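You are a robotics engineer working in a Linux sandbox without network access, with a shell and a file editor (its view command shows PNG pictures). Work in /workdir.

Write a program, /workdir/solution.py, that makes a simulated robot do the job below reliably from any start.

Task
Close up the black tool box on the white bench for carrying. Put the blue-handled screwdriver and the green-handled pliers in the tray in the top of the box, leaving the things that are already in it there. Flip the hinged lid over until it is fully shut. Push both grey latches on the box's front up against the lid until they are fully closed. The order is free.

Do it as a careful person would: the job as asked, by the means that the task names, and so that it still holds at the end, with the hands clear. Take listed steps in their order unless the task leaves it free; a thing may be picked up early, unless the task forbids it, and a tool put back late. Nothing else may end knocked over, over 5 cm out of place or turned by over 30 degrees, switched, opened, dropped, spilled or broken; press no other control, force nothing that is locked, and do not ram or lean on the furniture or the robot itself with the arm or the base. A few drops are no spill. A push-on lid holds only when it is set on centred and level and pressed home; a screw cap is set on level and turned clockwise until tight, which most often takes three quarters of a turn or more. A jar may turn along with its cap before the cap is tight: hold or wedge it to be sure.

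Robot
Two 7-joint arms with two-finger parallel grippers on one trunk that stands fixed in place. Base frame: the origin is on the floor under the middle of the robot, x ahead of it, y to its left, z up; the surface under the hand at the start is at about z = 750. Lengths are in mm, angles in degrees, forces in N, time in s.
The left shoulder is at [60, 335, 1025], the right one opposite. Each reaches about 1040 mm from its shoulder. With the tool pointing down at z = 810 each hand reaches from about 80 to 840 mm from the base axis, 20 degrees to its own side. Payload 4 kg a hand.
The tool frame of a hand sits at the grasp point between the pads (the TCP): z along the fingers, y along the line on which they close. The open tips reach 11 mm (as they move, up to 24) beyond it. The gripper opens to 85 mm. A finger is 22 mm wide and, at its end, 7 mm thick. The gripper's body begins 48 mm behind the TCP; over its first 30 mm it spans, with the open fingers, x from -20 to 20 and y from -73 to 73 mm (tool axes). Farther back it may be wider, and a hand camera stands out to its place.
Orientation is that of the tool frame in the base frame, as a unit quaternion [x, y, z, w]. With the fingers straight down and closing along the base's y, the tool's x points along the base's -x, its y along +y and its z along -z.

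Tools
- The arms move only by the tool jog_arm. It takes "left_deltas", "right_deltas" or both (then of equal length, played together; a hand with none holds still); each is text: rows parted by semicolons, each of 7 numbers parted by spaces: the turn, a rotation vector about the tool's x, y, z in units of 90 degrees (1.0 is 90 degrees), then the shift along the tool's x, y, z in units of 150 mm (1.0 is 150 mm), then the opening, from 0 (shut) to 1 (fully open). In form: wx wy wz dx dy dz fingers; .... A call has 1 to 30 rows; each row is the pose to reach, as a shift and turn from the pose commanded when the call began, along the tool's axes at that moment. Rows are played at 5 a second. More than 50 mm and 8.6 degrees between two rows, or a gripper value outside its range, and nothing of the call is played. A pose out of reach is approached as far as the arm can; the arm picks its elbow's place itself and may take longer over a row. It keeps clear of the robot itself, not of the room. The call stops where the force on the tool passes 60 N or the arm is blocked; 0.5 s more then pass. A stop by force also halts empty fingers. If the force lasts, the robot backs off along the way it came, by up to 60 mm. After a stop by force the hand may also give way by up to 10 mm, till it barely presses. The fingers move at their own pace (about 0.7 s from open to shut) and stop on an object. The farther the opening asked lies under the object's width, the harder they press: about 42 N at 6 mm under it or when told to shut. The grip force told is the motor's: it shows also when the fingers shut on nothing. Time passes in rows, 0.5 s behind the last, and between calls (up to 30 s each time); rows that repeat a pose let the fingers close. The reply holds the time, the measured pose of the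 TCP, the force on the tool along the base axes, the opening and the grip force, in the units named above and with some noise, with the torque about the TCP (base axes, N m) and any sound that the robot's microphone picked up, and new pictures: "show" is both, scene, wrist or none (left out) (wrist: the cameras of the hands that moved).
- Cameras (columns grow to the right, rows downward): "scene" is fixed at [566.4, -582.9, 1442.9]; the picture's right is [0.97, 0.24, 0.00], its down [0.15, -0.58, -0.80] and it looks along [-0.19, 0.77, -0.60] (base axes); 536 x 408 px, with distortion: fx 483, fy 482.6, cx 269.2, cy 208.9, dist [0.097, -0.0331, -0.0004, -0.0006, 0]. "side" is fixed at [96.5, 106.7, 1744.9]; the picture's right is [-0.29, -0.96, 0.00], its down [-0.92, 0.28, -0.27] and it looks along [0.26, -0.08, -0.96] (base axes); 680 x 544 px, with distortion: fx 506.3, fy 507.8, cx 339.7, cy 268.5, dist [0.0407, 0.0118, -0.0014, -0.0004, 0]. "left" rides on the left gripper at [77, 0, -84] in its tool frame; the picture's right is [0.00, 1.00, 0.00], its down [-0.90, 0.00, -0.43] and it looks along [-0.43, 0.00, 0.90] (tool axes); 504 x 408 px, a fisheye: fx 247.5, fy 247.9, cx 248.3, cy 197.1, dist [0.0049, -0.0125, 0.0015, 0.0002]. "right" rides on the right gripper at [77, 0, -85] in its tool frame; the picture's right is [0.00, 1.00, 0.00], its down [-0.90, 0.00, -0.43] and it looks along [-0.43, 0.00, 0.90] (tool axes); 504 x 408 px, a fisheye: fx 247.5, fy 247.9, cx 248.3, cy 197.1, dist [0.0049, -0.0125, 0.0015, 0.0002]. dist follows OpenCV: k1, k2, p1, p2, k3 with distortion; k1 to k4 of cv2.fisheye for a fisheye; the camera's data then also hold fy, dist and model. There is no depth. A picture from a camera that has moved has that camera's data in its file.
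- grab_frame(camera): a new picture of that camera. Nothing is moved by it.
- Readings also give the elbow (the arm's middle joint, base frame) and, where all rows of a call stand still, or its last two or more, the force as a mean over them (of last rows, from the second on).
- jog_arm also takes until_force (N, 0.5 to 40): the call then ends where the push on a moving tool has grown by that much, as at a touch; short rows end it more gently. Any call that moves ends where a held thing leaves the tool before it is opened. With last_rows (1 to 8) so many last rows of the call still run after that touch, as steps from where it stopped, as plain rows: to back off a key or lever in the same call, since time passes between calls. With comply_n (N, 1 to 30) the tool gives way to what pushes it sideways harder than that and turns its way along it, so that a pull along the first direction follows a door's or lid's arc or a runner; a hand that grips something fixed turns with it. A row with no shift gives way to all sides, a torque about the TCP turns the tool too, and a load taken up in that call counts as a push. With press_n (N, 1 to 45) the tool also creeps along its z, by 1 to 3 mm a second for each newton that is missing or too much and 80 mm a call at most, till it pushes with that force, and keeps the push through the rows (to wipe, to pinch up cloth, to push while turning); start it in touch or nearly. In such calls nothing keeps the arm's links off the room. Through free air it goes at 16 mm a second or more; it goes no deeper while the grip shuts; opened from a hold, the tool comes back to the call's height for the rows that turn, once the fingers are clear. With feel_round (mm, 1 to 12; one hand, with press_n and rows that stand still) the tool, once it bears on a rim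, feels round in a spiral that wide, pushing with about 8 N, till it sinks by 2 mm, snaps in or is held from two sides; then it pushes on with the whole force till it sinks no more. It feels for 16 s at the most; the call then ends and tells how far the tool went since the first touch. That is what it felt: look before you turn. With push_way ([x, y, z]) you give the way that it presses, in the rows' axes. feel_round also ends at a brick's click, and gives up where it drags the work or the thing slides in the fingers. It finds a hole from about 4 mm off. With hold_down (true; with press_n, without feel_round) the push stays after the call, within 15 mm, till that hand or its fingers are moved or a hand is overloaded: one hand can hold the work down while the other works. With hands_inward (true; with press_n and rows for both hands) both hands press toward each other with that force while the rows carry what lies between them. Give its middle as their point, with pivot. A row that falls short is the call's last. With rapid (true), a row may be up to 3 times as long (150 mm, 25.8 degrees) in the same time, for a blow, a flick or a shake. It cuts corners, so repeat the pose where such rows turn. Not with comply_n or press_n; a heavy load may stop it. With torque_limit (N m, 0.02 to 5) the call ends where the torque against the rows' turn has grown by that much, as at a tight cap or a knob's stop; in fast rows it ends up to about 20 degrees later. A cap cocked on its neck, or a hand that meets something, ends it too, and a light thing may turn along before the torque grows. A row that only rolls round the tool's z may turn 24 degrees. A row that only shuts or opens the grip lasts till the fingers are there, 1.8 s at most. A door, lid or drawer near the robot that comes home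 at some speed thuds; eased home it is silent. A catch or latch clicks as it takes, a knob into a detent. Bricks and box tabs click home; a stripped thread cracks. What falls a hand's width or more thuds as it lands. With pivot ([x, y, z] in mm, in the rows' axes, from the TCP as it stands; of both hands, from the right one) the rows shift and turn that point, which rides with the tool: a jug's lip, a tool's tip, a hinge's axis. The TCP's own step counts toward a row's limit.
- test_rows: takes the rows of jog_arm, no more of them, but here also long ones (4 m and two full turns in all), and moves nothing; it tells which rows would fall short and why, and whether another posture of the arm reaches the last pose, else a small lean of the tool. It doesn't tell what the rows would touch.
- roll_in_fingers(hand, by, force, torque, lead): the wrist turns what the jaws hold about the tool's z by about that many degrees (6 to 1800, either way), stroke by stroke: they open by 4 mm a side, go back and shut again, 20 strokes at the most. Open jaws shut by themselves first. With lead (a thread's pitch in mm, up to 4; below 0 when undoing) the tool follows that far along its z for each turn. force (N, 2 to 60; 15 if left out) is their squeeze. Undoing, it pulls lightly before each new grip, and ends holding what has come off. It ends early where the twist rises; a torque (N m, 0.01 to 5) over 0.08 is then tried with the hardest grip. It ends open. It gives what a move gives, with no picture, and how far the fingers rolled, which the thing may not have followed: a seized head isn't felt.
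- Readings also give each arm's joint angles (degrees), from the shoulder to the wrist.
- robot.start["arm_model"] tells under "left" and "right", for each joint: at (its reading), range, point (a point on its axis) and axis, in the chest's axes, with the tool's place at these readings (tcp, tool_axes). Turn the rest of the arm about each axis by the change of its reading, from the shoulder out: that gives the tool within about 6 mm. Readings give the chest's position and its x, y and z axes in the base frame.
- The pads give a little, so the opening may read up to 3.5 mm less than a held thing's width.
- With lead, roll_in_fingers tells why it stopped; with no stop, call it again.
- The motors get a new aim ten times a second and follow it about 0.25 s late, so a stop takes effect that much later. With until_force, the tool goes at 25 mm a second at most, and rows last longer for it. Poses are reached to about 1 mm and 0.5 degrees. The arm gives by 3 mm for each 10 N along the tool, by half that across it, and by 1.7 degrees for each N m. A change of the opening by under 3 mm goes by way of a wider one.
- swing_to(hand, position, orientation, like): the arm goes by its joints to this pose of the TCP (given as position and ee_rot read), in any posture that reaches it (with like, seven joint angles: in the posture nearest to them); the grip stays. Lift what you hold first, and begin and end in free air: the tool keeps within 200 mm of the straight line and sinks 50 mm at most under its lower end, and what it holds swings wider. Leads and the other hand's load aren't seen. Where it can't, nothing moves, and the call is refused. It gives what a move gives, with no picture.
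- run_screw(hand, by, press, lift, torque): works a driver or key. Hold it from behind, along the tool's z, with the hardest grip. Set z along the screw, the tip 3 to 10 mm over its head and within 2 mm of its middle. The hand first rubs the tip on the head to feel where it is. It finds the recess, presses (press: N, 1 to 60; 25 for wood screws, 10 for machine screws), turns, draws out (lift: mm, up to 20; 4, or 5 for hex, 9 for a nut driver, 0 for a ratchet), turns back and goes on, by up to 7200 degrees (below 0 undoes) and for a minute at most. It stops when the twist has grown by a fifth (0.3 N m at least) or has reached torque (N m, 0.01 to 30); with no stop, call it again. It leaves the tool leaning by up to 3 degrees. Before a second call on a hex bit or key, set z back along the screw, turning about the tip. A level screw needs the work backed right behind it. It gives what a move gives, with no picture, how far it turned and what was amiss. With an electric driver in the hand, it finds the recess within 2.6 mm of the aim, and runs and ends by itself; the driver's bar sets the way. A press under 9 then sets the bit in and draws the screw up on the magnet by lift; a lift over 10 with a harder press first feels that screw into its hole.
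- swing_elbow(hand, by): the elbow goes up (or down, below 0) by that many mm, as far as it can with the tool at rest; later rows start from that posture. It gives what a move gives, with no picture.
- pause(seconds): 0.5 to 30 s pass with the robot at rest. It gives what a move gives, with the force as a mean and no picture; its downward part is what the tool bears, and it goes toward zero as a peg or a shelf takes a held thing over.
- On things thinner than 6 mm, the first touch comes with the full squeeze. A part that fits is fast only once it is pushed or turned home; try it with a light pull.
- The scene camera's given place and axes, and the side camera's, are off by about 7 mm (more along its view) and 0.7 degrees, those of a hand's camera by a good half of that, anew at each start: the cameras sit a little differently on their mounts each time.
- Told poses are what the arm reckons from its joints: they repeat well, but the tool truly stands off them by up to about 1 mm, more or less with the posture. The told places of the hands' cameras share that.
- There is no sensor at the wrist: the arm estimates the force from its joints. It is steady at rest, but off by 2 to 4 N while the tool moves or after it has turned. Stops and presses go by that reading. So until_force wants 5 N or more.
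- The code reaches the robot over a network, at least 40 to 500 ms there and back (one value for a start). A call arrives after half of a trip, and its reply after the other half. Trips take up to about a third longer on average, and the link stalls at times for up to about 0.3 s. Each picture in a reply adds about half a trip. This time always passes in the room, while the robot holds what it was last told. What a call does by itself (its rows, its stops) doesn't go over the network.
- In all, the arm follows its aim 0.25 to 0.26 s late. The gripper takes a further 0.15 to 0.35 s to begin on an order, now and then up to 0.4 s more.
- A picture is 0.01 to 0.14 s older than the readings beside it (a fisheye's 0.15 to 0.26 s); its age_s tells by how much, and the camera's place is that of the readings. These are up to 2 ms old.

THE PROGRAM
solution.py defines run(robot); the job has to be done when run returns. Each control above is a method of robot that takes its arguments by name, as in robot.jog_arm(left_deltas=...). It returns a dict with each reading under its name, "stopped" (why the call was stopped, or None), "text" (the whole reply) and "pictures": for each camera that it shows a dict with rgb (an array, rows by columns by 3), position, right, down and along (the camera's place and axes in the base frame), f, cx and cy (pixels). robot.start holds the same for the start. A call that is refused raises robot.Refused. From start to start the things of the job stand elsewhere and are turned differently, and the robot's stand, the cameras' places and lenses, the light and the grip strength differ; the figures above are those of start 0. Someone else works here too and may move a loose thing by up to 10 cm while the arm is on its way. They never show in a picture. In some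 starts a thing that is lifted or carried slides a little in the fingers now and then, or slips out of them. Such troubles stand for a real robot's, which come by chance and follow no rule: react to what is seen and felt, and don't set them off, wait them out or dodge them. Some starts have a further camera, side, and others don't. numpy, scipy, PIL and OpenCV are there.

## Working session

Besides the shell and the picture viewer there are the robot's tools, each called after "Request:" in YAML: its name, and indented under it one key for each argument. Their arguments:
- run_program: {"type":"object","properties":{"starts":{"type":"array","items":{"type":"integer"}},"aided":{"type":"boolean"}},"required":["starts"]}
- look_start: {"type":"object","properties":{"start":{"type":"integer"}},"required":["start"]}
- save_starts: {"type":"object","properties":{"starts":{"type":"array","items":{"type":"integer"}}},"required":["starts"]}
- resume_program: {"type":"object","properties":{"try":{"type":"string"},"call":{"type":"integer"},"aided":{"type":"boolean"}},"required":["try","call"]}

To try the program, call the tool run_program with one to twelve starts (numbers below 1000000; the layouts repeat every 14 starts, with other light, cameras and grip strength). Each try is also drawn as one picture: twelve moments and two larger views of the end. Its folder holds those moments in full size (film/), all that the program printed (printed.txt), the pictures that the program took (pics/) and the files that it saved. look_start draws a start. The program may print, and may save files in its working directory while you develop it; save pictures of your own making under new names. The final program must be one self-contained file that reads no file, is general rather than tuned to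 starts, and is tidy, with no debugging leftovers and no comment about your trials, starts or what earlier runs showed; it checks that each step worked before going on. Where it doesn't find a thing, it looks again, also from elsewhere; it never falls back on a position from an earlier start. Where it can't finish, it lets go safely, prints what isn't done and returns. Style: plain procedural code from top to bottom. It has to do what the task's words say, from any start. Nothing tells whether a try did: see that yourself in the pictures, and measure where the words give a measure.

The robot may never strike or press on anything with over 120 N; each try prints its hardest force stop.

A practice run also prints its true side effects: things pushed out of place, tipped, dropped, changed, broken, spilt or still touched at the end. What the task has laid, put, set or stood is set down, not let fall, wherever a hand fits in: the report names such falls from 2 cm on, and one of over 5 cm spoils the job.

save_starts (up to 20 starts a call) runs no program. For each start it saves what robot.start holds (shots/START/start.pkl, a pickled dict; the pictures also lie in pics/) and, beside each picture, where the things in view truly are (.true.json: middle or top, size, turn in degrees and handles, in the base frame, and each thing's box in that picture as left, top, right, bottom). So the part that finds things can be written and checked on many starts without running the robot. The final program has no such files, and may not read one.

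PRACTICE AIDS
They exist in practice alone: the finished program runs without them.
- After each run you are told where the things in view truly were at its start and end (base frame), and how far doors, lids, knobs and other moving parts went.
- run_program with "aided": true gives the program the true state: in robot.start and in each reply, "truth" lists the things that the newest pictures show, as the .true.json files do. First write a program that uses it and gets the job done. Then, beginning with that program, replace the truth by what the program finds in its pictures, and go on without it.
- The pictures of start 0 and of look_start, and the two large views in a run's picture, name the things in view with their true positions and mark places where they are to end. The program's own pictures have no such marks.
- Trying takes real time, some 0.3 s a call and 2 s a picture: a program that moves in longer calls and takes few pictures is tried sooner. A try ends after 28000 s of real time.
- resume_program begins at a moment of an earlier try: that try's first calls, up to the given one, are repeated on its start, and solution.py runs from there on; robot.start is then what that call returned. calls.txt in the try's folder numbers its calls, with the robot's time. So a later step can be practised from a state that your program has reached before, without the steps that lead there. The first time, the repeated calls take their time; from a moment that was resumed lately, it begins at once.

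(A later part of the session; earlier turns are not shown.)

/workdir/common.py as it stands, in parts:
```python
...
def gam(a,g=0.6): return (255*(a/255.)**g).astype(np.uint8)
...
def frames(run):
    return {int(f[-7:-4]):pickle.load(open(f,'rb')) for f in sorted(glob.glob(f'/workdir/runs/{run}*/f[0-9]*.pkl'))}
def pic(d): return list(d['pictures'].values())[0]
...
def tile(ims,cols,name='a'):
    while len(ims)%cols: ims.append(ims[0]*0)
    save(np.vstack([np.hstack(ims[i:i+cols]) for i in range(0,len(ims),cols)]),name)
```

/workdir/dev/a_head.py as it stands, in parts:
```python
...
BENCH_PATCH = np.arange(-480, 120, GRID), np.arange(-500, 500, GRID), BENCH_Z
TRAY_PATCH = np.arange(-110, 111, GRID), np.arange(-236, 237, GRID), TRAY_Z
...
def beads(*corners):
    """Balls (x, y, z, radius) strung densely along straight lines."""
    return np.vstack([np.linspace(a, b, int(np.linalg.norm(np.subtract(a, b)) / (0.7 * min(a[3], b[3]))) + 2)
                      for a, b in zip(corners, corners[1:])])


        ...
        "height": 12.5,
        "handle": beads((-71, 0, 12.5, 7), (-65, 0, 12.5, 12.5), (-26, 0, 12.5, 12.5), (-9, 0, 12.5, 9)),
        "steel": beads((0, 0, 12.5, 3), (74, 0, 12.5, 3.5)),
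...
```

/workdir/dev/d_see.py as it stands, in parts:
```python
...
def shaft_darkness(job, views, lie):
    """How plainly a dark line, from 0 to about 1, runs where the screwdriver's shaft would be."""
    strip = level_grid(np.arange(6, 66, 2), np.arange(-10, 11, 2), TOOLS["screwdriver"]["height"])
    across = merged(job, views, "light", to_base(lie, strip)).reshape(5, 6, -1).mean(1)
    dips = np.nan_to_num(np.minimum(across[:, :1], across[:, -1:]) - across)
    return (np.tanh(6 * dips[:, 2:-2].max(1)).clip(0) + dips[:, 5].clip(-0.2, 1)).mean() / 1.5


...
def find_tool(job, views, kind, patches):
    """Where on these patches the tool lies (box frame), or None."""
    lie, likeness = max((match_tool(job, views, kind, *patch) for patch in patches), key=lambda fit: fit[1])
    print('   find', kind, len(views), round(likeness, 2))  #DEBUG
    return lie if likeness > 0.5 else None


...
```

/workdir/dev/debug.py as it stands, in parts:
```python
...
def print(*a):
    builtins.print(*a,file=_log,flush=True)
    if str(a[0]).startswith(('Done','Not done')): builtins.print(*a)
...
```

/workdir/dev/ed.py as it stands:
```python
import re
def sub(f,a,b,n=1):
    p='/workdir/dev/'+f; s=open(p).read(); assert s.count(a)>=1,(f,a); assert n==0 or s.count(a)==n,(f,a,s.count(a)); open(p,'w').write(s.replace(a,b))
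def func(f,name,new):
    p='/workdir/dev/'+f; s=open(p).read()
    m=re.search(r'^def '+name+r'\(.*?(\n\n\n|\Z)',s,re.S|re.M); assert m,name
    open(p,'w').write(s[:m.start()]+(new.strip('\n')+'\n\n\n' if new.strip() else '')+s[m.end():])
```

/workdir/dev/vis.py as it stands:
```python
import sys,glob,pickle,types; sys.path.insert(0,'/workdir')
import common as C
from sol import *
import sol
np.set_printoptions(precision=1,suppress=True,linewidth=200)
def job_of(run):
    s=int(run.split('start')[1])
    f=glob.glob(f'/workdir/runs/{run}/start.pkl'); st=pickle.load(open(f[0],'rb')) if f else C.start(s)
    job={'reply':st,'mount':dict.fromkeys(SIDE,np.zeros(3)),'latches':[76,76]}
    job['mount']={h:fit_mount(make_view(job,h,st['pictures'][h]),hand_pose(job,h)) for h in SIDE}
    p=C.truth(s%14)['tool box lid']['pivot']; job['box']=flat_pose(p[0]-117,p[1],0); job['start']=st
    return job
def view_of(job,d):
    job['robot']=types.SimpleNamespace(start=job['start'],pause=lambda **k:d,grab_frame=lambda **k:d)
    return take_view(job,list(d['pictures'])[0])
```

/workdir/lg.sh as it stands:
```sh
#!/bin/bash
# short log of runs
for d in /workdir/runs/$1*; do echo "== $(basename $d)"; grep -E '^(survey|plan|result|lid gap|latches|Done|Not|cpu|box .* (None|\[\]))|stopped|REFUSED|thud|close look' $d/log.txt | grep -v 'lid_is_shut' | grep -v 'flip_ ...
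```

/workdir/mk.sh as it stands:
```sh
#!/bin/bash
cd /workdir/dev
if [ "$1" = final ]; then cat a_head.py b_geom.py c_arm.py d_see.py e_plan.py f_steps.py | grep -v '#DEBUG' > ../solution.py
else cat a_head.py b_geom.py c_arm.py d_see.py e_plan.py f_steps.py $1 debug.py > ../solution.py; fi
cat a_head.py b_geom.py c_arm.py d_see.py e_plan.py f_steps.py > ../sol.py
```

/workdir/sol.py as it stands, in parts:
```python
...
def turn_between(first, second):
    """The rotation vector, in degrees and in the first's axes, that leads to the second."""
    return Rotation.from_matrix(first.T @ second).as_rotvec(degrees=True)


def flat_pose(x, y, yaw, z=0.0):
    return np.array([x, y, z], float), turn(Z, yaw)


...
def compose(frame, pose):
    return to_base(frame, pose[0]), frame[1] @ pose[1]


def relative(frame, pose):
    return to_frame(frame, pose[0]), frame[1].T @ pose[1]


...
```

Request:
run_program:
  starts: [7,8,9,12]
  aided: true

```text
start 7: the program ran to its end; ended at 332 s after 124 calls; force stops 0; side effects: blue driver was dropped, not set down; blue screwdriver was let fall 8 cm into its place; picture: runs/009_start7/film.png
truly, at the start (base frame, mm): blue screwdriver middle [314.0, 110.0, 762.0], turned 8.0 degrees; tool box tray top [570.0, 30.0, 836.0], turned 90.0 degrees; green pliers middle [323.0, -30.0, 756.0], turned 180.0 degrees; tool box lid middle [758.0, 30.0, 975.0], turned to 119.0 degrees (shut 0.0, open 119.0); left tool box latch middle [418.0, -120.0, 860.0], turned to 75.4 degrees (shut 0.0, open 165.0); right tool box latch middle [418.0, 180.0, 860.0], turned to 75.4 degrees (shut 0.0, open 165.0); tool tray middle [570.0, 30.0, 847.0], turned 90.0 degrees; marking crayon middle [512.0, 79.0,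 843.0], turned 96.0 degrees; open tool box middle [568.0, 30.0, 815.0], turned 90.0 degrees; steel bracket middle [636.0, 150.0, 844.0], turned 90.0 degrees; long coir sheet middle [375.0, -329.0, 751.0], its own corners [[176.0, -264.0, 751.0], [178.0, -364.0, 751.0], [572.0, -426.0, 751.0], [579.0, -246.0, 751.0]], 100% lying open; pale coir ply middle [365.0, -329.0, 752.0], its own corners [[196.0, -265.0, 752.0], [199.0, -364.0, 752.0], [532.0, -426.0, 752.0], [537.0, -243.0, 752.0]], 100% lying open; tiny coir wisp middle [216.0, -248.0, 754.0]; wooden stirring stick middle [460.0, 385.0, 753.0], turned 2.0 degrees
truly, at the end (base frame, mm): blue screwdriver middle [490.0, 130.0, 849.0], turned 90.0 degrees; tool box tray top [570.0, 30.0, 836.0], turned 90.0 degrees; green pliers middle [570.0, -74.0, 842.0], turned 90.0 degrees; tool box lid middle [568.0, 30.0, 902.0], turned to -0.0 degrees (shut 0.0, open 119.0); left tool box latch middle [452.0, -120.0, 885.0], turned to 0.0 degrees (shut 0.0, open 165.0); right tool box latch middle [451.0, 180.0, 885.0], turned to 0.1 degrees (shut 0.0, open 165.0); kitchen scale middle [380.0, 510.0, 759.0], turned 90.0 degrees; wooden stirring stick middle [460.0, 385.0, 753.0], turned 2.0 degrees; measuring jug middle [635.0, 440.0, 822.0], turned -30.0 degrees; pale coir ply middle [365.0, -329.0, 752.0], its own corners [[196.0, -265.0, 752.0], [199.0, -364.0, 752.0], [532.0, -426.0, 752.0], [537.0, -243.0, 752.0]], 100% lying open; long coir sheet middle [375.0, -329.0, 751.0], its own corners [[176.0, -264.0, 751.0], [178.0, -364.0, 751.0], [572.0, -426.0, 751.0], [579.0, -246.0, 751.0]], 100% lying open; kitchen scale tare button middle [466.0, 565.0, 769.0], slid to -0.0 (shut 0.0, open 2.0)
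truly, parts that move: tool box lid turns from 0 (shut) to 119 (open) degrees: 119 at the start, -0 to 119 on the way, -0 at the end; left tool box latch turns from 0 (shut) to 165 (open) degrees: 75.4 at the start, 0 to 76.2 on the way, 0 at the end; right tool box latch turns from 0 (shut) to 165 (open) degrees: 75.4 at the start, 0.1 to 76.3 on the way, 0.1 at the end; water spray trigger turns from 0 (shut) to 20 (open) degrees: -0 at the start, -0 to -0 on the way, -0 at the end; kitchen scale tare button slides from 0 (shut) to 2 (open) mm: -0 at the start, -0 to -0 on the way, -0 at the end
Done: both tools are in the tray, the lid is shut and both latches are closed.

start 8: the program ran to its end; ended at 565 s after 203 calls; force stops 0; side effects: none; picture: runs/009_start8/film.png
truly, at the start (base frame, mm): blue screwdriver middle [372.0, 161.0, 762.0], turned 93.0 degrees; tool box tray top [588.0, -20.0, 836.0], turned 90.0 degrees; green pliers middle [338.0, -122.0, 756.0], turned -98.0 degrees; tool box lid middle [776.0, -20.0, 975.0], turned to 119.0 degrees (shut 0.0, open 119.0); left tool box latch middle [436.0, -170.0, 860.0], turned to 75.4 degrees (shut 0.0, open 165.0); right tool box latch middle [436.0, 130.0, 860.0], turned to 75.4 degrees (shut 0.0, open 165.0); marking crayon middle [530.0, 29.0, 843.0], turned 96.0 degrees; tool tray middle [588.0, -20.0, 847.0], turned 90.0 degrees; steel bracket middle [654.0, 100.0, 844.0], turned 90.0 degrees; open tool box middle [586.0, -20.0, 815.0], turned 90.0 degrees; wooden stirring stick middle [460.0, 335.0, 753.0], turned 2.0 degrees; pale coir ply middle [365.0, -379.0, 752.0], its own corners [[196.0, -315.0, 752.0], [199.0, -414.0, 752.0], [532.0, -476.0, 752.0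], [537.0, -293.0, 752.0]], 100% lying open; long coir sheet middle [375.0, -379.0, 751.0], its own corners [[176.0, -314.0, 751.0], [178.0, -414.0, 751.0], [572.0, -476.0, 751.0], [579.0, -296.0, 751.0]], 100% lying open; tiny coir wisp middle [216.0, -298.0, 754.0]; measuring jug middle [635.0, 390.0, 822.0], turned -30.0 degrees
truly, at the end (base frame, mm): blue screwdriver middle [586.0, 78.0, 848.0], turned -90.0 degrees; tool box tray top [589.0, -20.0, 836.0], turned 90.0 degrees; green pliers middle [586.0, -132.0, 842.0], turned 89.0 degrees; tool box lid middle [587.0, -20.0, 902.0], turned to -0.0 degrees (shut 0.0, open 119.0); left tool box latch middle [470.0, -169.0, 885.0], turned to 0.0 degrees (shut 0.0, open 165.0); right tool box latch middle [471.0, 131.0, 885.0], turned to 0.1 degrees (shut 0.0, open 165.0); water spray trigger middle [629.0, 520.0, 930.0], turned to -0.0 degrees (shut 0.0, open 20.0); kitchen scale middle [380.0, 460.0, 759.0], turned 90.0 degrees; kitchen scale tare button middle [466.0, 515.0, 769.0], slid to -0.0 (shut 0.0, open 2.0); pale coir ply middle [365.0, -379.0, 752.0], its own corners [[196.0, -315.0, 752.0], [199.0, -414.0, 752.0], [532.0, -476.0, 752.0], [537.0, -293.0, 752.0]], 100% lying open; long coir sheet middle [375.0, -379.0, 751.0], its own corners [[176.0, -314.0, 751.0], [178.0, -414.0, 751.0], [572.0, -476.0, 751.0], [579.0, -296.0, 751.0]], 100% lying open; measuring jug middle [635.0, 390.0, 822.0], turned -30.0 degrees; wooden stirring stick middle [460.0, 335.0, 753.0], turned 2.0 degrees
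truly, parts that move: tool box lid turns from 0 (shut) to 119 (open) degrees: 119 at the start, -0 to 119 on the way, -0 at the end; left tool box latch turns from 0 (shut) to 165 (open) degrees: 75.4 at the start, 0 to 75.9 on the way, 0 at the end; right tool box latch turns from 0 (shut) to 165 (open) degrees: 75.4 at the start, 0.1 to 91.7 on the way, 0.1 at the end; water spray trigger turns from 0 (shut) to 20 (open) degrees: -0 at the start, -0 to -0 on the way, -0 at the end; kitchen scale tare button slides from 0 (shut) to 2 (open) mm: -0 at the start, -0 to -0 on the way, -0 at the end
Done: both tools are in the tray, the lid is shut and both latches are closed.

start 9: the program ran to its end; ended at 446 s after 171 calls; force stops 0; side effects: none; picture: runs/009_start9/film.png
truly, at the start (base frame, mm): blue screwdriver middle [320.0, 67.0, 762.0], turned -4.0 degrees; tool box tray top [540.0, 23.0, 836.0], turned 90.0 degrees; green pliers middle [306.0, -94.0, 756.0], turned 133.0 degrees; tool box lid middle [728.0, 23.0, 975.0], turned to 119.0 degrees (shut 0.0, open 119.0); left tool box latch middle [388.0, -127.0, 860.0], turned to 75.4 degrees (shut 0.0, open 165.0); right tool box latch middle [388.0, 173.0, 860.0], turned to 75.4 degrees (shut 0.0, open 165.0); marking crayon middle [482.0, 72.0, 843.0], turned 96.0 degrees; steel bracket middle [606.0, 143.0, 844.0], turned 90.0 degrees; tool tray middle [540.0, 23.0, 847.0], turned 90.0 degrees; pale coir ply middle [365.0, -379.0, 752.0], its own corners [[196.0, -315.0, 752.0], [199.0, -414.0, 752.0], [532.0, -476.0, 752.0], [537.0, -293.0, 752.0]], 100% lying open; long coir sheet middle [375.0, -379.0, 751.0], its own corners [[176.0, -314.0, 751.0], [178.0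, -414.0, 751.0], [572.0, -476.0, 751.0], [579.0, -296.0, 751.0]], 100% lying open; wooden stirring stick middle [460.0, 335.0, 753.0], turned 2.0 degrees; open tool box middle [538.0, 23.0, 815.0], turned 90.0 degrees; tiny coir wisp middle [216.0, -298.0, 754.0]; water spray trigger middle [629.0, 520.0, 930.0], turned to -0.0 degrees (shut 0.0, open 20.0); measuring jug middle [635.0, 390.0, 822.0], turned -30.0 degrees
truly, at the end (base frame, mm): blue screwdriver middle [518.0, -162.0, 868.0], turned -93.0 degrees; tool box tray top [540.0, 23.0, 836.0], turned 90.0 degrees; green pliers middle [527.0, 126.0, 842.0], turned -84.0 degrees; tool box lid middle [538.0, 23.0, 906.0], turned to 2.2 degrees (shut 0.0, open 119.0); left tool box latch middle [388.0, -127.0, 860.0], turned to 76.3 degrees (shut 0.0, open 165.0); right tool box latch middle [388.0, 173.0, 860.0], turned to 76.3 degrees (shut 0.0, open 165.0); water spray trigger middle [629.0, 520.0, 930.0], turned to -0.0 degrees (shut 0.0, open 20.0); kitchen scale middle [380.0, 460.0, 759.0], turned 90.0 degrees; kitchen scale tare button middle [466.0, 515.0, 769.0], slid to -0.0 (shut 0.0, open 2.0); pale coir ply middle [365.0, -379.0, 752.0], its own corners [[196.0, -315.0, 752.0], [199.0, -414.0, 752.0], [532.0, -476.0, 752.0], [537.0, -293.0, 752.0]], 100% lying open; long coir sheet middle [375.0, -379.0, 751.0], its own corners [[176.0, -314.0, 751.0], [178.0, -414.0, 751.0], [572.0, -476.0, 751.0], [579.0, -296.0, 751.0]], 100% lying open; measuring jug middle [635.0, 390.0, 822.0], turned -30.0 degrees; wooden stirring stick middle [460.0, 335.0, 753.0], turned 2.0 degrees
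truly, parts that move: tool box lid turns from 0 (shut) to 119 (open) degrees: 119 at the start, 2.2 to 119 on the way, 2.2 at the end; left tool box latch turns from 0 (shut) to 165 (open) degrees: 75.4 at the start, 75.4 to 76.3 on the way, 76.3 at the end; right tool box latch turns from 0 (shut) to 165 (open) degrees: 75.4 at the start, 75.4 to 76.3 on the way, 76.3 at the end; water spray trigger turns from 0 (shut) to 20 (open) degrees: -0 at the start, -0 to -0 on the way, -0 at the end; kitchen scale tare button slides from 0 (shut) to 2 (open) mm: -0 at the start, -0 to -0 on the way, -0 at the end
Not done: the tools are in the tray, but the lid isn't shut and the latches are left open.

start 12: the program ran to its end; ended at 391 s after 148 calls; force stops 0; side effects: none; picture: runs/009_start12/film.png
truly, at the start (base frame, mm): blue screwdriver middle [350.0, 246.0, 762.0], turned -138.0 degrees; tool box tray top [601.0, 30.0, 836.0], turned 90.0 degrees; green pliers middle [355.0, -94.0, 756.0], turned -177.0 degrees; tool box lid middle [789.0, 30.0, 975.0], turned to 119.0 degrees (shut 0.0, open 119.0); left tool box latch middle [449.0, -120.0, 860.0], turned to 75.4 degrees (shut 0.0, open 165.0); right tool box latch middle [449.0, 180.0, 860.0], turned to 75.4 degrees (shut 0.0, open 165.0); marking crayon middle [543.0, 79.0, 843.0], turned 96.0 degrees; steel bracket middle [667.0, 150.0, 844.0], turned 90.0 degrees; tool tray middle [601.0, 30.0, 847.0], turned 90.0 degrees; wooden stirring stick middle [460.0, 385.0, 753.0], turned 2.0 degrees; open tool box middle [599.0, 30.0, 815.0], turned 90.0 degrees; measuring jug middle [635.0, 440.0, 822.0], turned -30.0 degrees
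truly, at the end (base frame, mm): blue screwdriver middle [595.0, 118.0, 848.0], turned 92.0 degrees; tool box tray top [601.0, 30.0, 836.0], turned 90.0 degrees; green pliers middle [609.0, -84.0, 842.0], turned -90.0 degrees; tool box lid middle [599.0, 30.0, 902.0], turned to -0.0 degrees (shut 0.0, open 119.0); left tool box latch middle [483.0, -120.0, 885.0], turned to -0.0 degrees (shut 0.0, open 165.0); right tool box latch middle [483.0, 180.0, 885.0], turned to -0.0 degrees (shut 0.0, open 165.0); water spray trigger middle [629.0, 570.0, 930.0], turned to -0.0 degrees (shut 0.0, open 20.0); kitchen scale middle [380.0, 510.0, 759.0], turned 90.0 degrees; wooden stirring stick middle [460.0, 385.0, 753.0], turned 2.0 degrees; measuring jug middle [635.0, 440.0, 822.0], turned -30.0 degrees; pale coir ply middle [365.0, -329.0, 752.0], its own corners [[196.0, -265.0, 752.0], [199.0, -364.0, 752.0], [532.0, -426.0, 752.0], [537.0, -243.0, 752.0]], 100% lying open; long coir sheet middle [375.0, -329.0, 751.0], its own corners [[176.0, -264.0, 751.0], [178.0, -364.0, 751.0], [572.0, -426.0, 751.0], [579.0, -246.0, 751.0]], 100% lying open; kitchen scale tare button middle [466.0, 565.0, 769.0], slid to -0.0 (shut 0.0, open 2.0)
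truly, parts that move: tool box lid turns from 0 (shut) to 119 (open) degrees: 119 at the start, -0 to 119 on the way, -0 at the end; left tool box latch turns from 0 (shut) to 165 (open) degrees: 75.4 at the start, -0 to 76 on the way, -0 at the end; right tool box latch turns from 0 (shut) to 165 (open) degrees: 75.4 at the start, -0 to 76.1 on the way, -0 at the end; water spray trigger turns from 0 (shut) to 20 (open) degrees: -0 at the start, -0 to -0 on the way, -0 at the end; kitchen scale tare button slides from 0 (shut) to 2 (open) mm: -0 at the start, -0 to -0 on the way, -0 at the end
Done: both tools are in the tray, the lid is shut and both latches are closed.
```

```bash
cd /workdir; ./lg.sh 009 130 | grep -v "close look.* 0\.[89][0-9]*$" | grep -v -e ^latches -e ^cpu -e ^Done | sed 's/\[\[.*//'; grep -n "grab.*locate" runs/009_start9/log.txt | awk '{printf "%s ",$2}'
```

```text
== 009_start12
survey {'pliers': ([353, -96, 750], -177), 'screwdriver': ([349, 242, 750], -137)}
plan carry pliers left [22.  0. 26.] [ 0.  0. -1.] 52 
plan drop at [-141.  -10.  910.] [  -0.   -0. -135.]
  #25 jog_a lower<carry l t60 p[440.6, -0.3, 936.8] F[1 -1 2] o45.2 q[46 32 8 84 -5 64 98]  heard: thud
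result False
survey {'pliers': ([438, 102, 750], -109), 'screwdriver': ([349, 243, 750], -137)}
plan carry pliers right [40.  0. 25.] [-0.71  0.   -0.71] 52 
result True
survey {'pliers': ([609, -85, 836], -89), 'screwdriver': ([349, 243, 750], -137)}
plan carry screwdriver left [-38.   0.  26.] [ 0.  0. -1.] 51 
plan drop at [-117.  160.  910.] [  0.   0. 153.]
result False
survey {'pliers': ([609, -85, 836], -89), 'screwdriver': ([528, 133, 836], -133)}
plan carry screwdriver left [-38.   0.  26.] [ 0.  0. -1.] 51 
   close look screwdriver 45 [10.7  0.2  0. ] [ 0.   0.  -0.7] 0.7791337943231341
result True
survey {'pliers': ([609, -85, 836], -90), 'screwdriver': ([591, 117, 836], 96)}
lid gap 1.2832192447006037
== 009_start7
survey {'pliers': ([324, -31, 750], 180), 'screwdriver': ([315, 108, 750], 7)}
plan carry pliers right [22.  0. 26.] [ 0.  0. -1.] 52 
plan drop at [-53. -93. 910.] [  0.   0. 109.]
result False
survey {'pliers': ([519, -68, 836], 110), 'screwdriver': ([315, 108, 750], 7)}
plan carry pliers right [-52.   0.  23.] [ 0.26  0.   -0.97] 71 
result True
survey {'pliers': ([570, -76, 836], 90), 'screwdriver': ([315, 108, 750], 7)}
plan carry screwdriver left [-38.   0.  26.] [ 0.  0. -1.] 51 
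plan drop at [-79.  99. 910.] [ 0.  0. 65.]
result False
survey {'pliers': ([571, -76, 836], 90), 'screwdriver': ([489, 130, 836], 93)}
lid gap 0.9832192447006491
== 009_start8
survey {'pliers': ([338, -128, 750], -98), 'screwdriver': ([372, 156, 750], 93)}
plan carry pliers left [22.  0. 26.] [ 0.  0. -1.] 40 
plan drop at [-149.  -62.  910.] [  -0.   -0. -163.]
  #25 jog_a lower<carry l t77 p[415.5, -96.3, 935.9] F[-0 -1 0] o45.6 q[43 39 -13 72 9 70 -73]  heard: thud
result False
survey {'pliers': ([409, -8, 750], -83), 'screwdriver': ([372, 156, 750], 93)}
plan carry pliers right [16. -2. 28.] [ 0.26  0.1  -0.96] 52 
result True
survey {'pliers': ([585, -138, 836], 90), 'screwdriver': ([372, 157, 750], 93)}
plan carry screwdriver right [-46.   0.  27.] [ 0.5   0.   -0.87] 51 
plan drop at [-109.  142.  910.] [ 0.  0. 91.]
  #78 jog_a lower<carry r t220 p[475.9, 68.9, 936.9] F[-2 0 -1] o45.1 q[25 32 -8 92 -32 44 81]  heard: thud, thud
result False
survey {'pliers': ([586, -136, 836], 90), 'screwdriver': ([441, -25, 750], -112)}
plan carry screwdriver left [30. -4. 30.] [-0.5   0.18 -0.85] 32 
result True
survey {'pliers': ([585, -138, 836], 90), 'screwdriver': ([365, -32, 750], -111)}
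plan carry screwdriver left [-38.   0.  26.] [ 0.  0. -1.] 51 
  #129 jog_a carry<stow_tools l t354 p[378.7, 3.4, 864.1] F[0 0 0] o0 q[43 32 -3 100 2 48 64]  stopped in row 8 (left hand): the h
result False
survey {'pliers': ([585, -138, 836], 90), 'screwdriver': ([365, -40, 750], -110)}
plan carry screwdriver left [-38.   0.  26.] [ 0.  0. -1.] 51 
result True
survey {'pliers': ([585, -138, 836], 90), 'screwdriver': ([579, 76, 836], -96)}
lid gap 1.183219244700581
== 009_start9
survey {'pliers': ([303, -93, 750], 134), 'screwdriver': ([314, 67, 750], -5)}
plan carry pliers left [22.  0. 26.] [ 0.  0. -1.] 52 
plan drop at [-85.  39. 910.] [  -0.   -0. -132.]
result False
survey {'pliers': ([525, 54, 836], -80), 'screwdriver': ([314, 67, 750], -5)}
plan carry pliers left [22.  2. 27.] [ 0.   -0.1  -0.99] 40 
result True
survey {'pliers': ([521, 127, 836], -89), 'screwdriver': ([313, 67, 750], -5)}
plan carry screwdriver right [-38.   0.  26.] [ 0.  0. -1.] 51 
plan drop at [-82. -51. 910.] [  0.   0. -59.]
result False
survey {'pliers': ([524, 129, 836], -83), 'screwdriver': ([508, -34, 836], -85)}
plan carry screwdriver right [-28.   0.  26.] [ 0.  0. -1.] 39 
result False
survey {'pliers': ([524, 129, 836], -83), 'screwdriver': ([499, 46, 836], 101)}
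plan carry screwdriver right [-43.   4.  30.] [ 0.26 -0.2  -0.94] 51 
  #104 jog_a lower<lower r t237 p[514.6, -128.5, 880.5] F[0 -1 2] o25.7 q[16 27 -2 109 -21 30 -89]  stopped in row 10 (right hand)
result True
survey {'pliers': ([523, 128, 836], -83), 'screwdriver': ([526, -161, 836], -81)}
lid gap 10.083219244700558
lid gap 10.083219244700558
lid gap 10.083219244700558
Not done: the tools are in the tray, but the lid isn't shut and the latches are left open.
#4 #33 #59 #86 #110 #129 #132 #151 #170 
```

```bash
cd /workdir/dev && cat > /tmp/e.py <<'E'
import sys; sys.path.insert(0,'/workdir/dev')
from ed import *
sub('d_see.py','''    dips = np.nan_to_num(np.minimum(across[:, :1], across[:, -1:]) - across)
''','''    left, right = across[:, :1], across[:, -1:]
    dips = np.nan_to_num(np.minimum(left, right) - np.abs(left - right) / 2 - across).clip(0, 1)
''')
sub('d_see.py','(np.tanh(6 * dips[:, 2:-2].max(1)).clip(0) + dips[:, 5].clip(-0.2, 1))','(np.tanh(6 * dips[:, 2:-2].max(1)) + dips[:, 5])')
sub('a_head.py','''"handle": beads((-71, 0, 12.5, 7), (-65, 0, 12.5, 12.5), (-26, 0, 12.5, 12.5), (-9, 0, 12.5, 9)),''','''"handle": np.vstack([beads((-71, -6, 12.5, 6), (-71, 6, 12.5, 6)),
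                             beads((-65, 0, 12.5, 12.5), (-31, 0, 12.5, 12.5), (-17, 0, 12.5, 8), (-10, 0, 12.5, 9))]),''')
E
python /tmp/e.py && cd .. && ./mk.sh && cat > dev/off8.py <<'E'
import sys; sys.path.insert(0,'/workdir/dev')
import os; os.environ['OMP_NUM_THREADS']='1'; os.environ['OPENBLAS_NUM_THREADS']='1'
from vis import *
sol.print=lambda *a:0
fits=[]; mz=sol.minimize
def mm(*a,**k):
    r=mz(*a,**k); fits.append(r.fun); return r
sol.minimize=mm
def one(run):
    job=job_of(run); b0=job['box']; out=[]
    F={int(f[-7:-4]):pickle.load(open(f,'rb')) for f in sorted(glob.glob(f'/workdir/runs/{run}/f[0-9]*.pkl'))}
    for n,d in F.items():
        T={t['name']:t for t in (d.get('truth') or [])}
        if 'tool box lid' in T and T['tool box lid']['centre'][2]<950 or 'blue screwdriver' not in T or 'flip' in d['who']: continue
        t=T['blue screwdriver']; tray=t['centre'][2]>800
        if tray and 'survey' in d['who'] or not tray and 'locate' in d['who']: continue
        v=view_of(job,d)
        l=find_tool(job,[v],'screwdriver',[TRAY_PATCH if tray else BENCH_PATCH])
        if not l: continue
        e=relative(flat_pose(*t['centre'][:2],t['yaw']),compose(b0,l)); a=turn_between(np.eye(3),e[1])[2]; m=abs(fits[-1]-fits[-2])*1000
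        if tray or abs(a)>5 or m<25: out.append('%s%s%d(%.0f %.0f %.0f m%.0f)'%('T' if tray else '','c' if 'reach' in d['who'] else '',n,*e[0][:2],a,m))
    return run,*out
import multiprocessing as mp
for r in mp.Pool(2).map(one,[r for r in sorted(os.listdir('/workdir/runs')) if r>'006']): print(*r)
E
python dev/off8.py
```

```text
006_start0 T42(2 -4 -3 m21)
006_start4 10(1 1 -0 m12) c14(2 1 2 m3) c17(-91 -5 -176 m7) 35(1 1 -1 m11) T80(-0 6 6 m19)
007_start0 T44(1 -4 -2 m27) T69(2 -4 -3 m25)
007_start1 c14(-100 -21 -149 m2) T58(-0 5 2 m23)
007_start2 c15(-9 -1 2 m24) T58(1 -6 -6 m8)
007_start3 10(12 -1 1 m24) 38(6 -0 3 m22) T58(-1 -2 -2 m12)
007_start5 T58(3 3 3 m24)
007_start6 c40(-4 -1 1 m20) c43(30 -1 0 m14) c58(-5 -1 1 m21) c61(33 -1 0 m15) T136(-2 5 4 m30)
008_start14 T39(0 1 2 m22) Tc48(4 -12 -1 m32) T60(0 -0 -0 m25) Tc68(6 -14 0 m33) T85(0 -1 -1 m13)
008_start18 10(5 -3 -1 m14) 23(2 -6 -4 m4) c27(-99 -3 -179 m2) c30(-95 -10 -170 m5) 49(1 -6 -5 m4) 64(2 -6 -4 m3) 76(-86 -13 -154 m1) 79(1 -5 -4 m2) c87(-4 -10 -10 m15) T125(1 4 6 m10)
008_start19 27(-0 -3 -1 m19) 53(1 -4 -1 m19) 79(0 -3 -1 m19) T102(2 -8 -5 m15)
009_start12 T87(1 -5 -2 m11) Tc92(8 -4 -3 m10) Tc95(20 -3 -2 m11) T108(-0 5 3 m22)
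009_start7 T84(2 1 3 m35)
009_start8 36(-4 2 0 m9) 39(-4 0 -0 m22) c43(-78 -1 -178 m36) T163(3 -3 -4 m23)
009_start9 c47(-21 3 4 m1) T86(-2 -7 -5 m16) Tc90(-3 0 1 m20) Tc96(0 -1 -1 m10) Tc99(-83 -5 -172 m17) T110(-0 -4 -3 m12)
```

```bash
cd /workdir && python - <<'E'
from common import *
ims=[]
for run,ns in (('009_start9',(86,93,99,110)),('009_start7',(84,)),('008_start18',(87,))):
    F=frames(run)
    for n in ns: ims.append(gam(pic(F[n])['rgb'],0.8)) if n in F else print(n,list(F))
tile(ims,3)
E
grep -A22 "plan drop at \[-82" runs/009_start9/log.txt | grep -v -e pause -e find| cut -c1-150 | tail -12;  sed -n '/#63 /,/#88 /p' runs/009_start9/log.txt | grep -v -e pause -e find -e grab | cut -c1-150 | tail -14
```

```text
93 [4, 7, 10, 15, 18, 33, 36, 39, 44, 47, 59, 62, 65, 69, 72, 86, 90, 96, 99, 110, 129, 132, 151, 170]
result False
  #84 swing travel<look_from r t192 p[506.7, 21.8, 1055.9] F[-1 -2 0] o38.8 q[39 37 1 52 -1 91 142] 
  #86 grab right look_from<locate_box
box False (array([536.1,  22.3,   0. ]), np.float64(-0.1))
survey {'pliers': ([524.0, 129.0, 836.0], -83.0), 'screwdriver': ([508.0, -34.0, 836.0], -85.0)}
plan carry screwdriver right [-28.   0.  26.] [ 0.  0. -1.] 39 [[-28.0, -56.0, 836.0], [-28.0, -56.0, 848.0], [-28.0, -56.0, 848.0], [-28.0, -56.0, 91
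  #87 swing travel<reach_for r t200 p[505.7, -5.9, 1009.7] F[-4 4 2] o38.8 q[36 35 -0 64 0 81 59] 
  #88 jog_a reach_for<carry r t201 p[504.7, -6.3, 972.2] F[-2 4 3] o38.8 q[36 36 -1 70 0 74 58] 
  #90 grab right look_closely<reach_for
   close look screwdriver 110.0 [-80.5  -1.5   0. ] [  -0.   -0. -174.] 0.8869045207719533
  #91 jog_a withdraw<carry r t206 p[504.8, -5.6, 1081.5] F[-2 2 3] o38.8 q[36 34 -1 52 1 93 58] 
  #92 jog_a withdraw<carry r t206 p[504.7, -5.7, 1081.3] F[-2 2 3] o38.8 q[36 34 -1 52 1 93 58] 
plan drop at [-82. -51. 910.] [  0.   0. -59.]
  #78 jog_a lower<carry r t179 p[432.5, 2.6, 935.0] F[-2 2 1] o24.8 q[51 31 14 86 -8 64 87] 
  #79 jog_a lower<carry r t181 p[432.5, 2.8, 935.3] F[-3 2 2] o44.9 q[51 31 14 86 -8 64 87] 
  #80 jog_a lower<carry r t183 p[432.5, 2.8, 935.3] F[-3 2 1] o0.0 q[51 31 14 86 -8 64 87] 
  #81 jog_a carry<stow_tools r t185 p[432.4, 2.8, 935.2] F[-3 2 1] o38.8 q[51 31 14 86 -8 64 87] 
  #82 jog_a withdraw<carry r t188 p[432.1, 2.7, 1045.4] F[-1 2 2] o38.8 q[51 27 15 72 -7 82 85] 
  #83 jog_a withdraw<carry r t188 p[432.3, 2.9, 1044.9] F[-1 3 2] o38.8 q[51 27 15 72 -7 82 85] 
result False
  #84 swing travel<look_from r t192 p[506.7, 21.8, 1055.9] F[-1 -2 0] o38.8 q[39 37 1 52 -1 91 142] 
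box False (array([536.1,  22.3,   0. ]), np.float64(-0.1))
survey {'pliers': ([524.0, 129.0, 836.0], -83.0), 'screwdriver': ([508.0, -34.0, 836.0], -85.0)}
plan carry screwdriver right [-28.   0.  26.] [ 0.  0. -1.] 39 [[-28.0, -56.0, 836.0], [-28.0, -56.0, 848.0], [-28.0, -56.0, 848.0], [-28.0, -56.0, 91
  #87 swing travel<reach_for r t200 p[505.7, -5.9, 1009.7] F[-4 4 2] o38.8 q[36 35 -0 64 0 81 59] 
  #88 jog_a reach_for<carry r t201 p[504.7, -6.3, 972.2] F[-2 4 3] o38.8 q[36 36 -1 70 0 74 58] 
```

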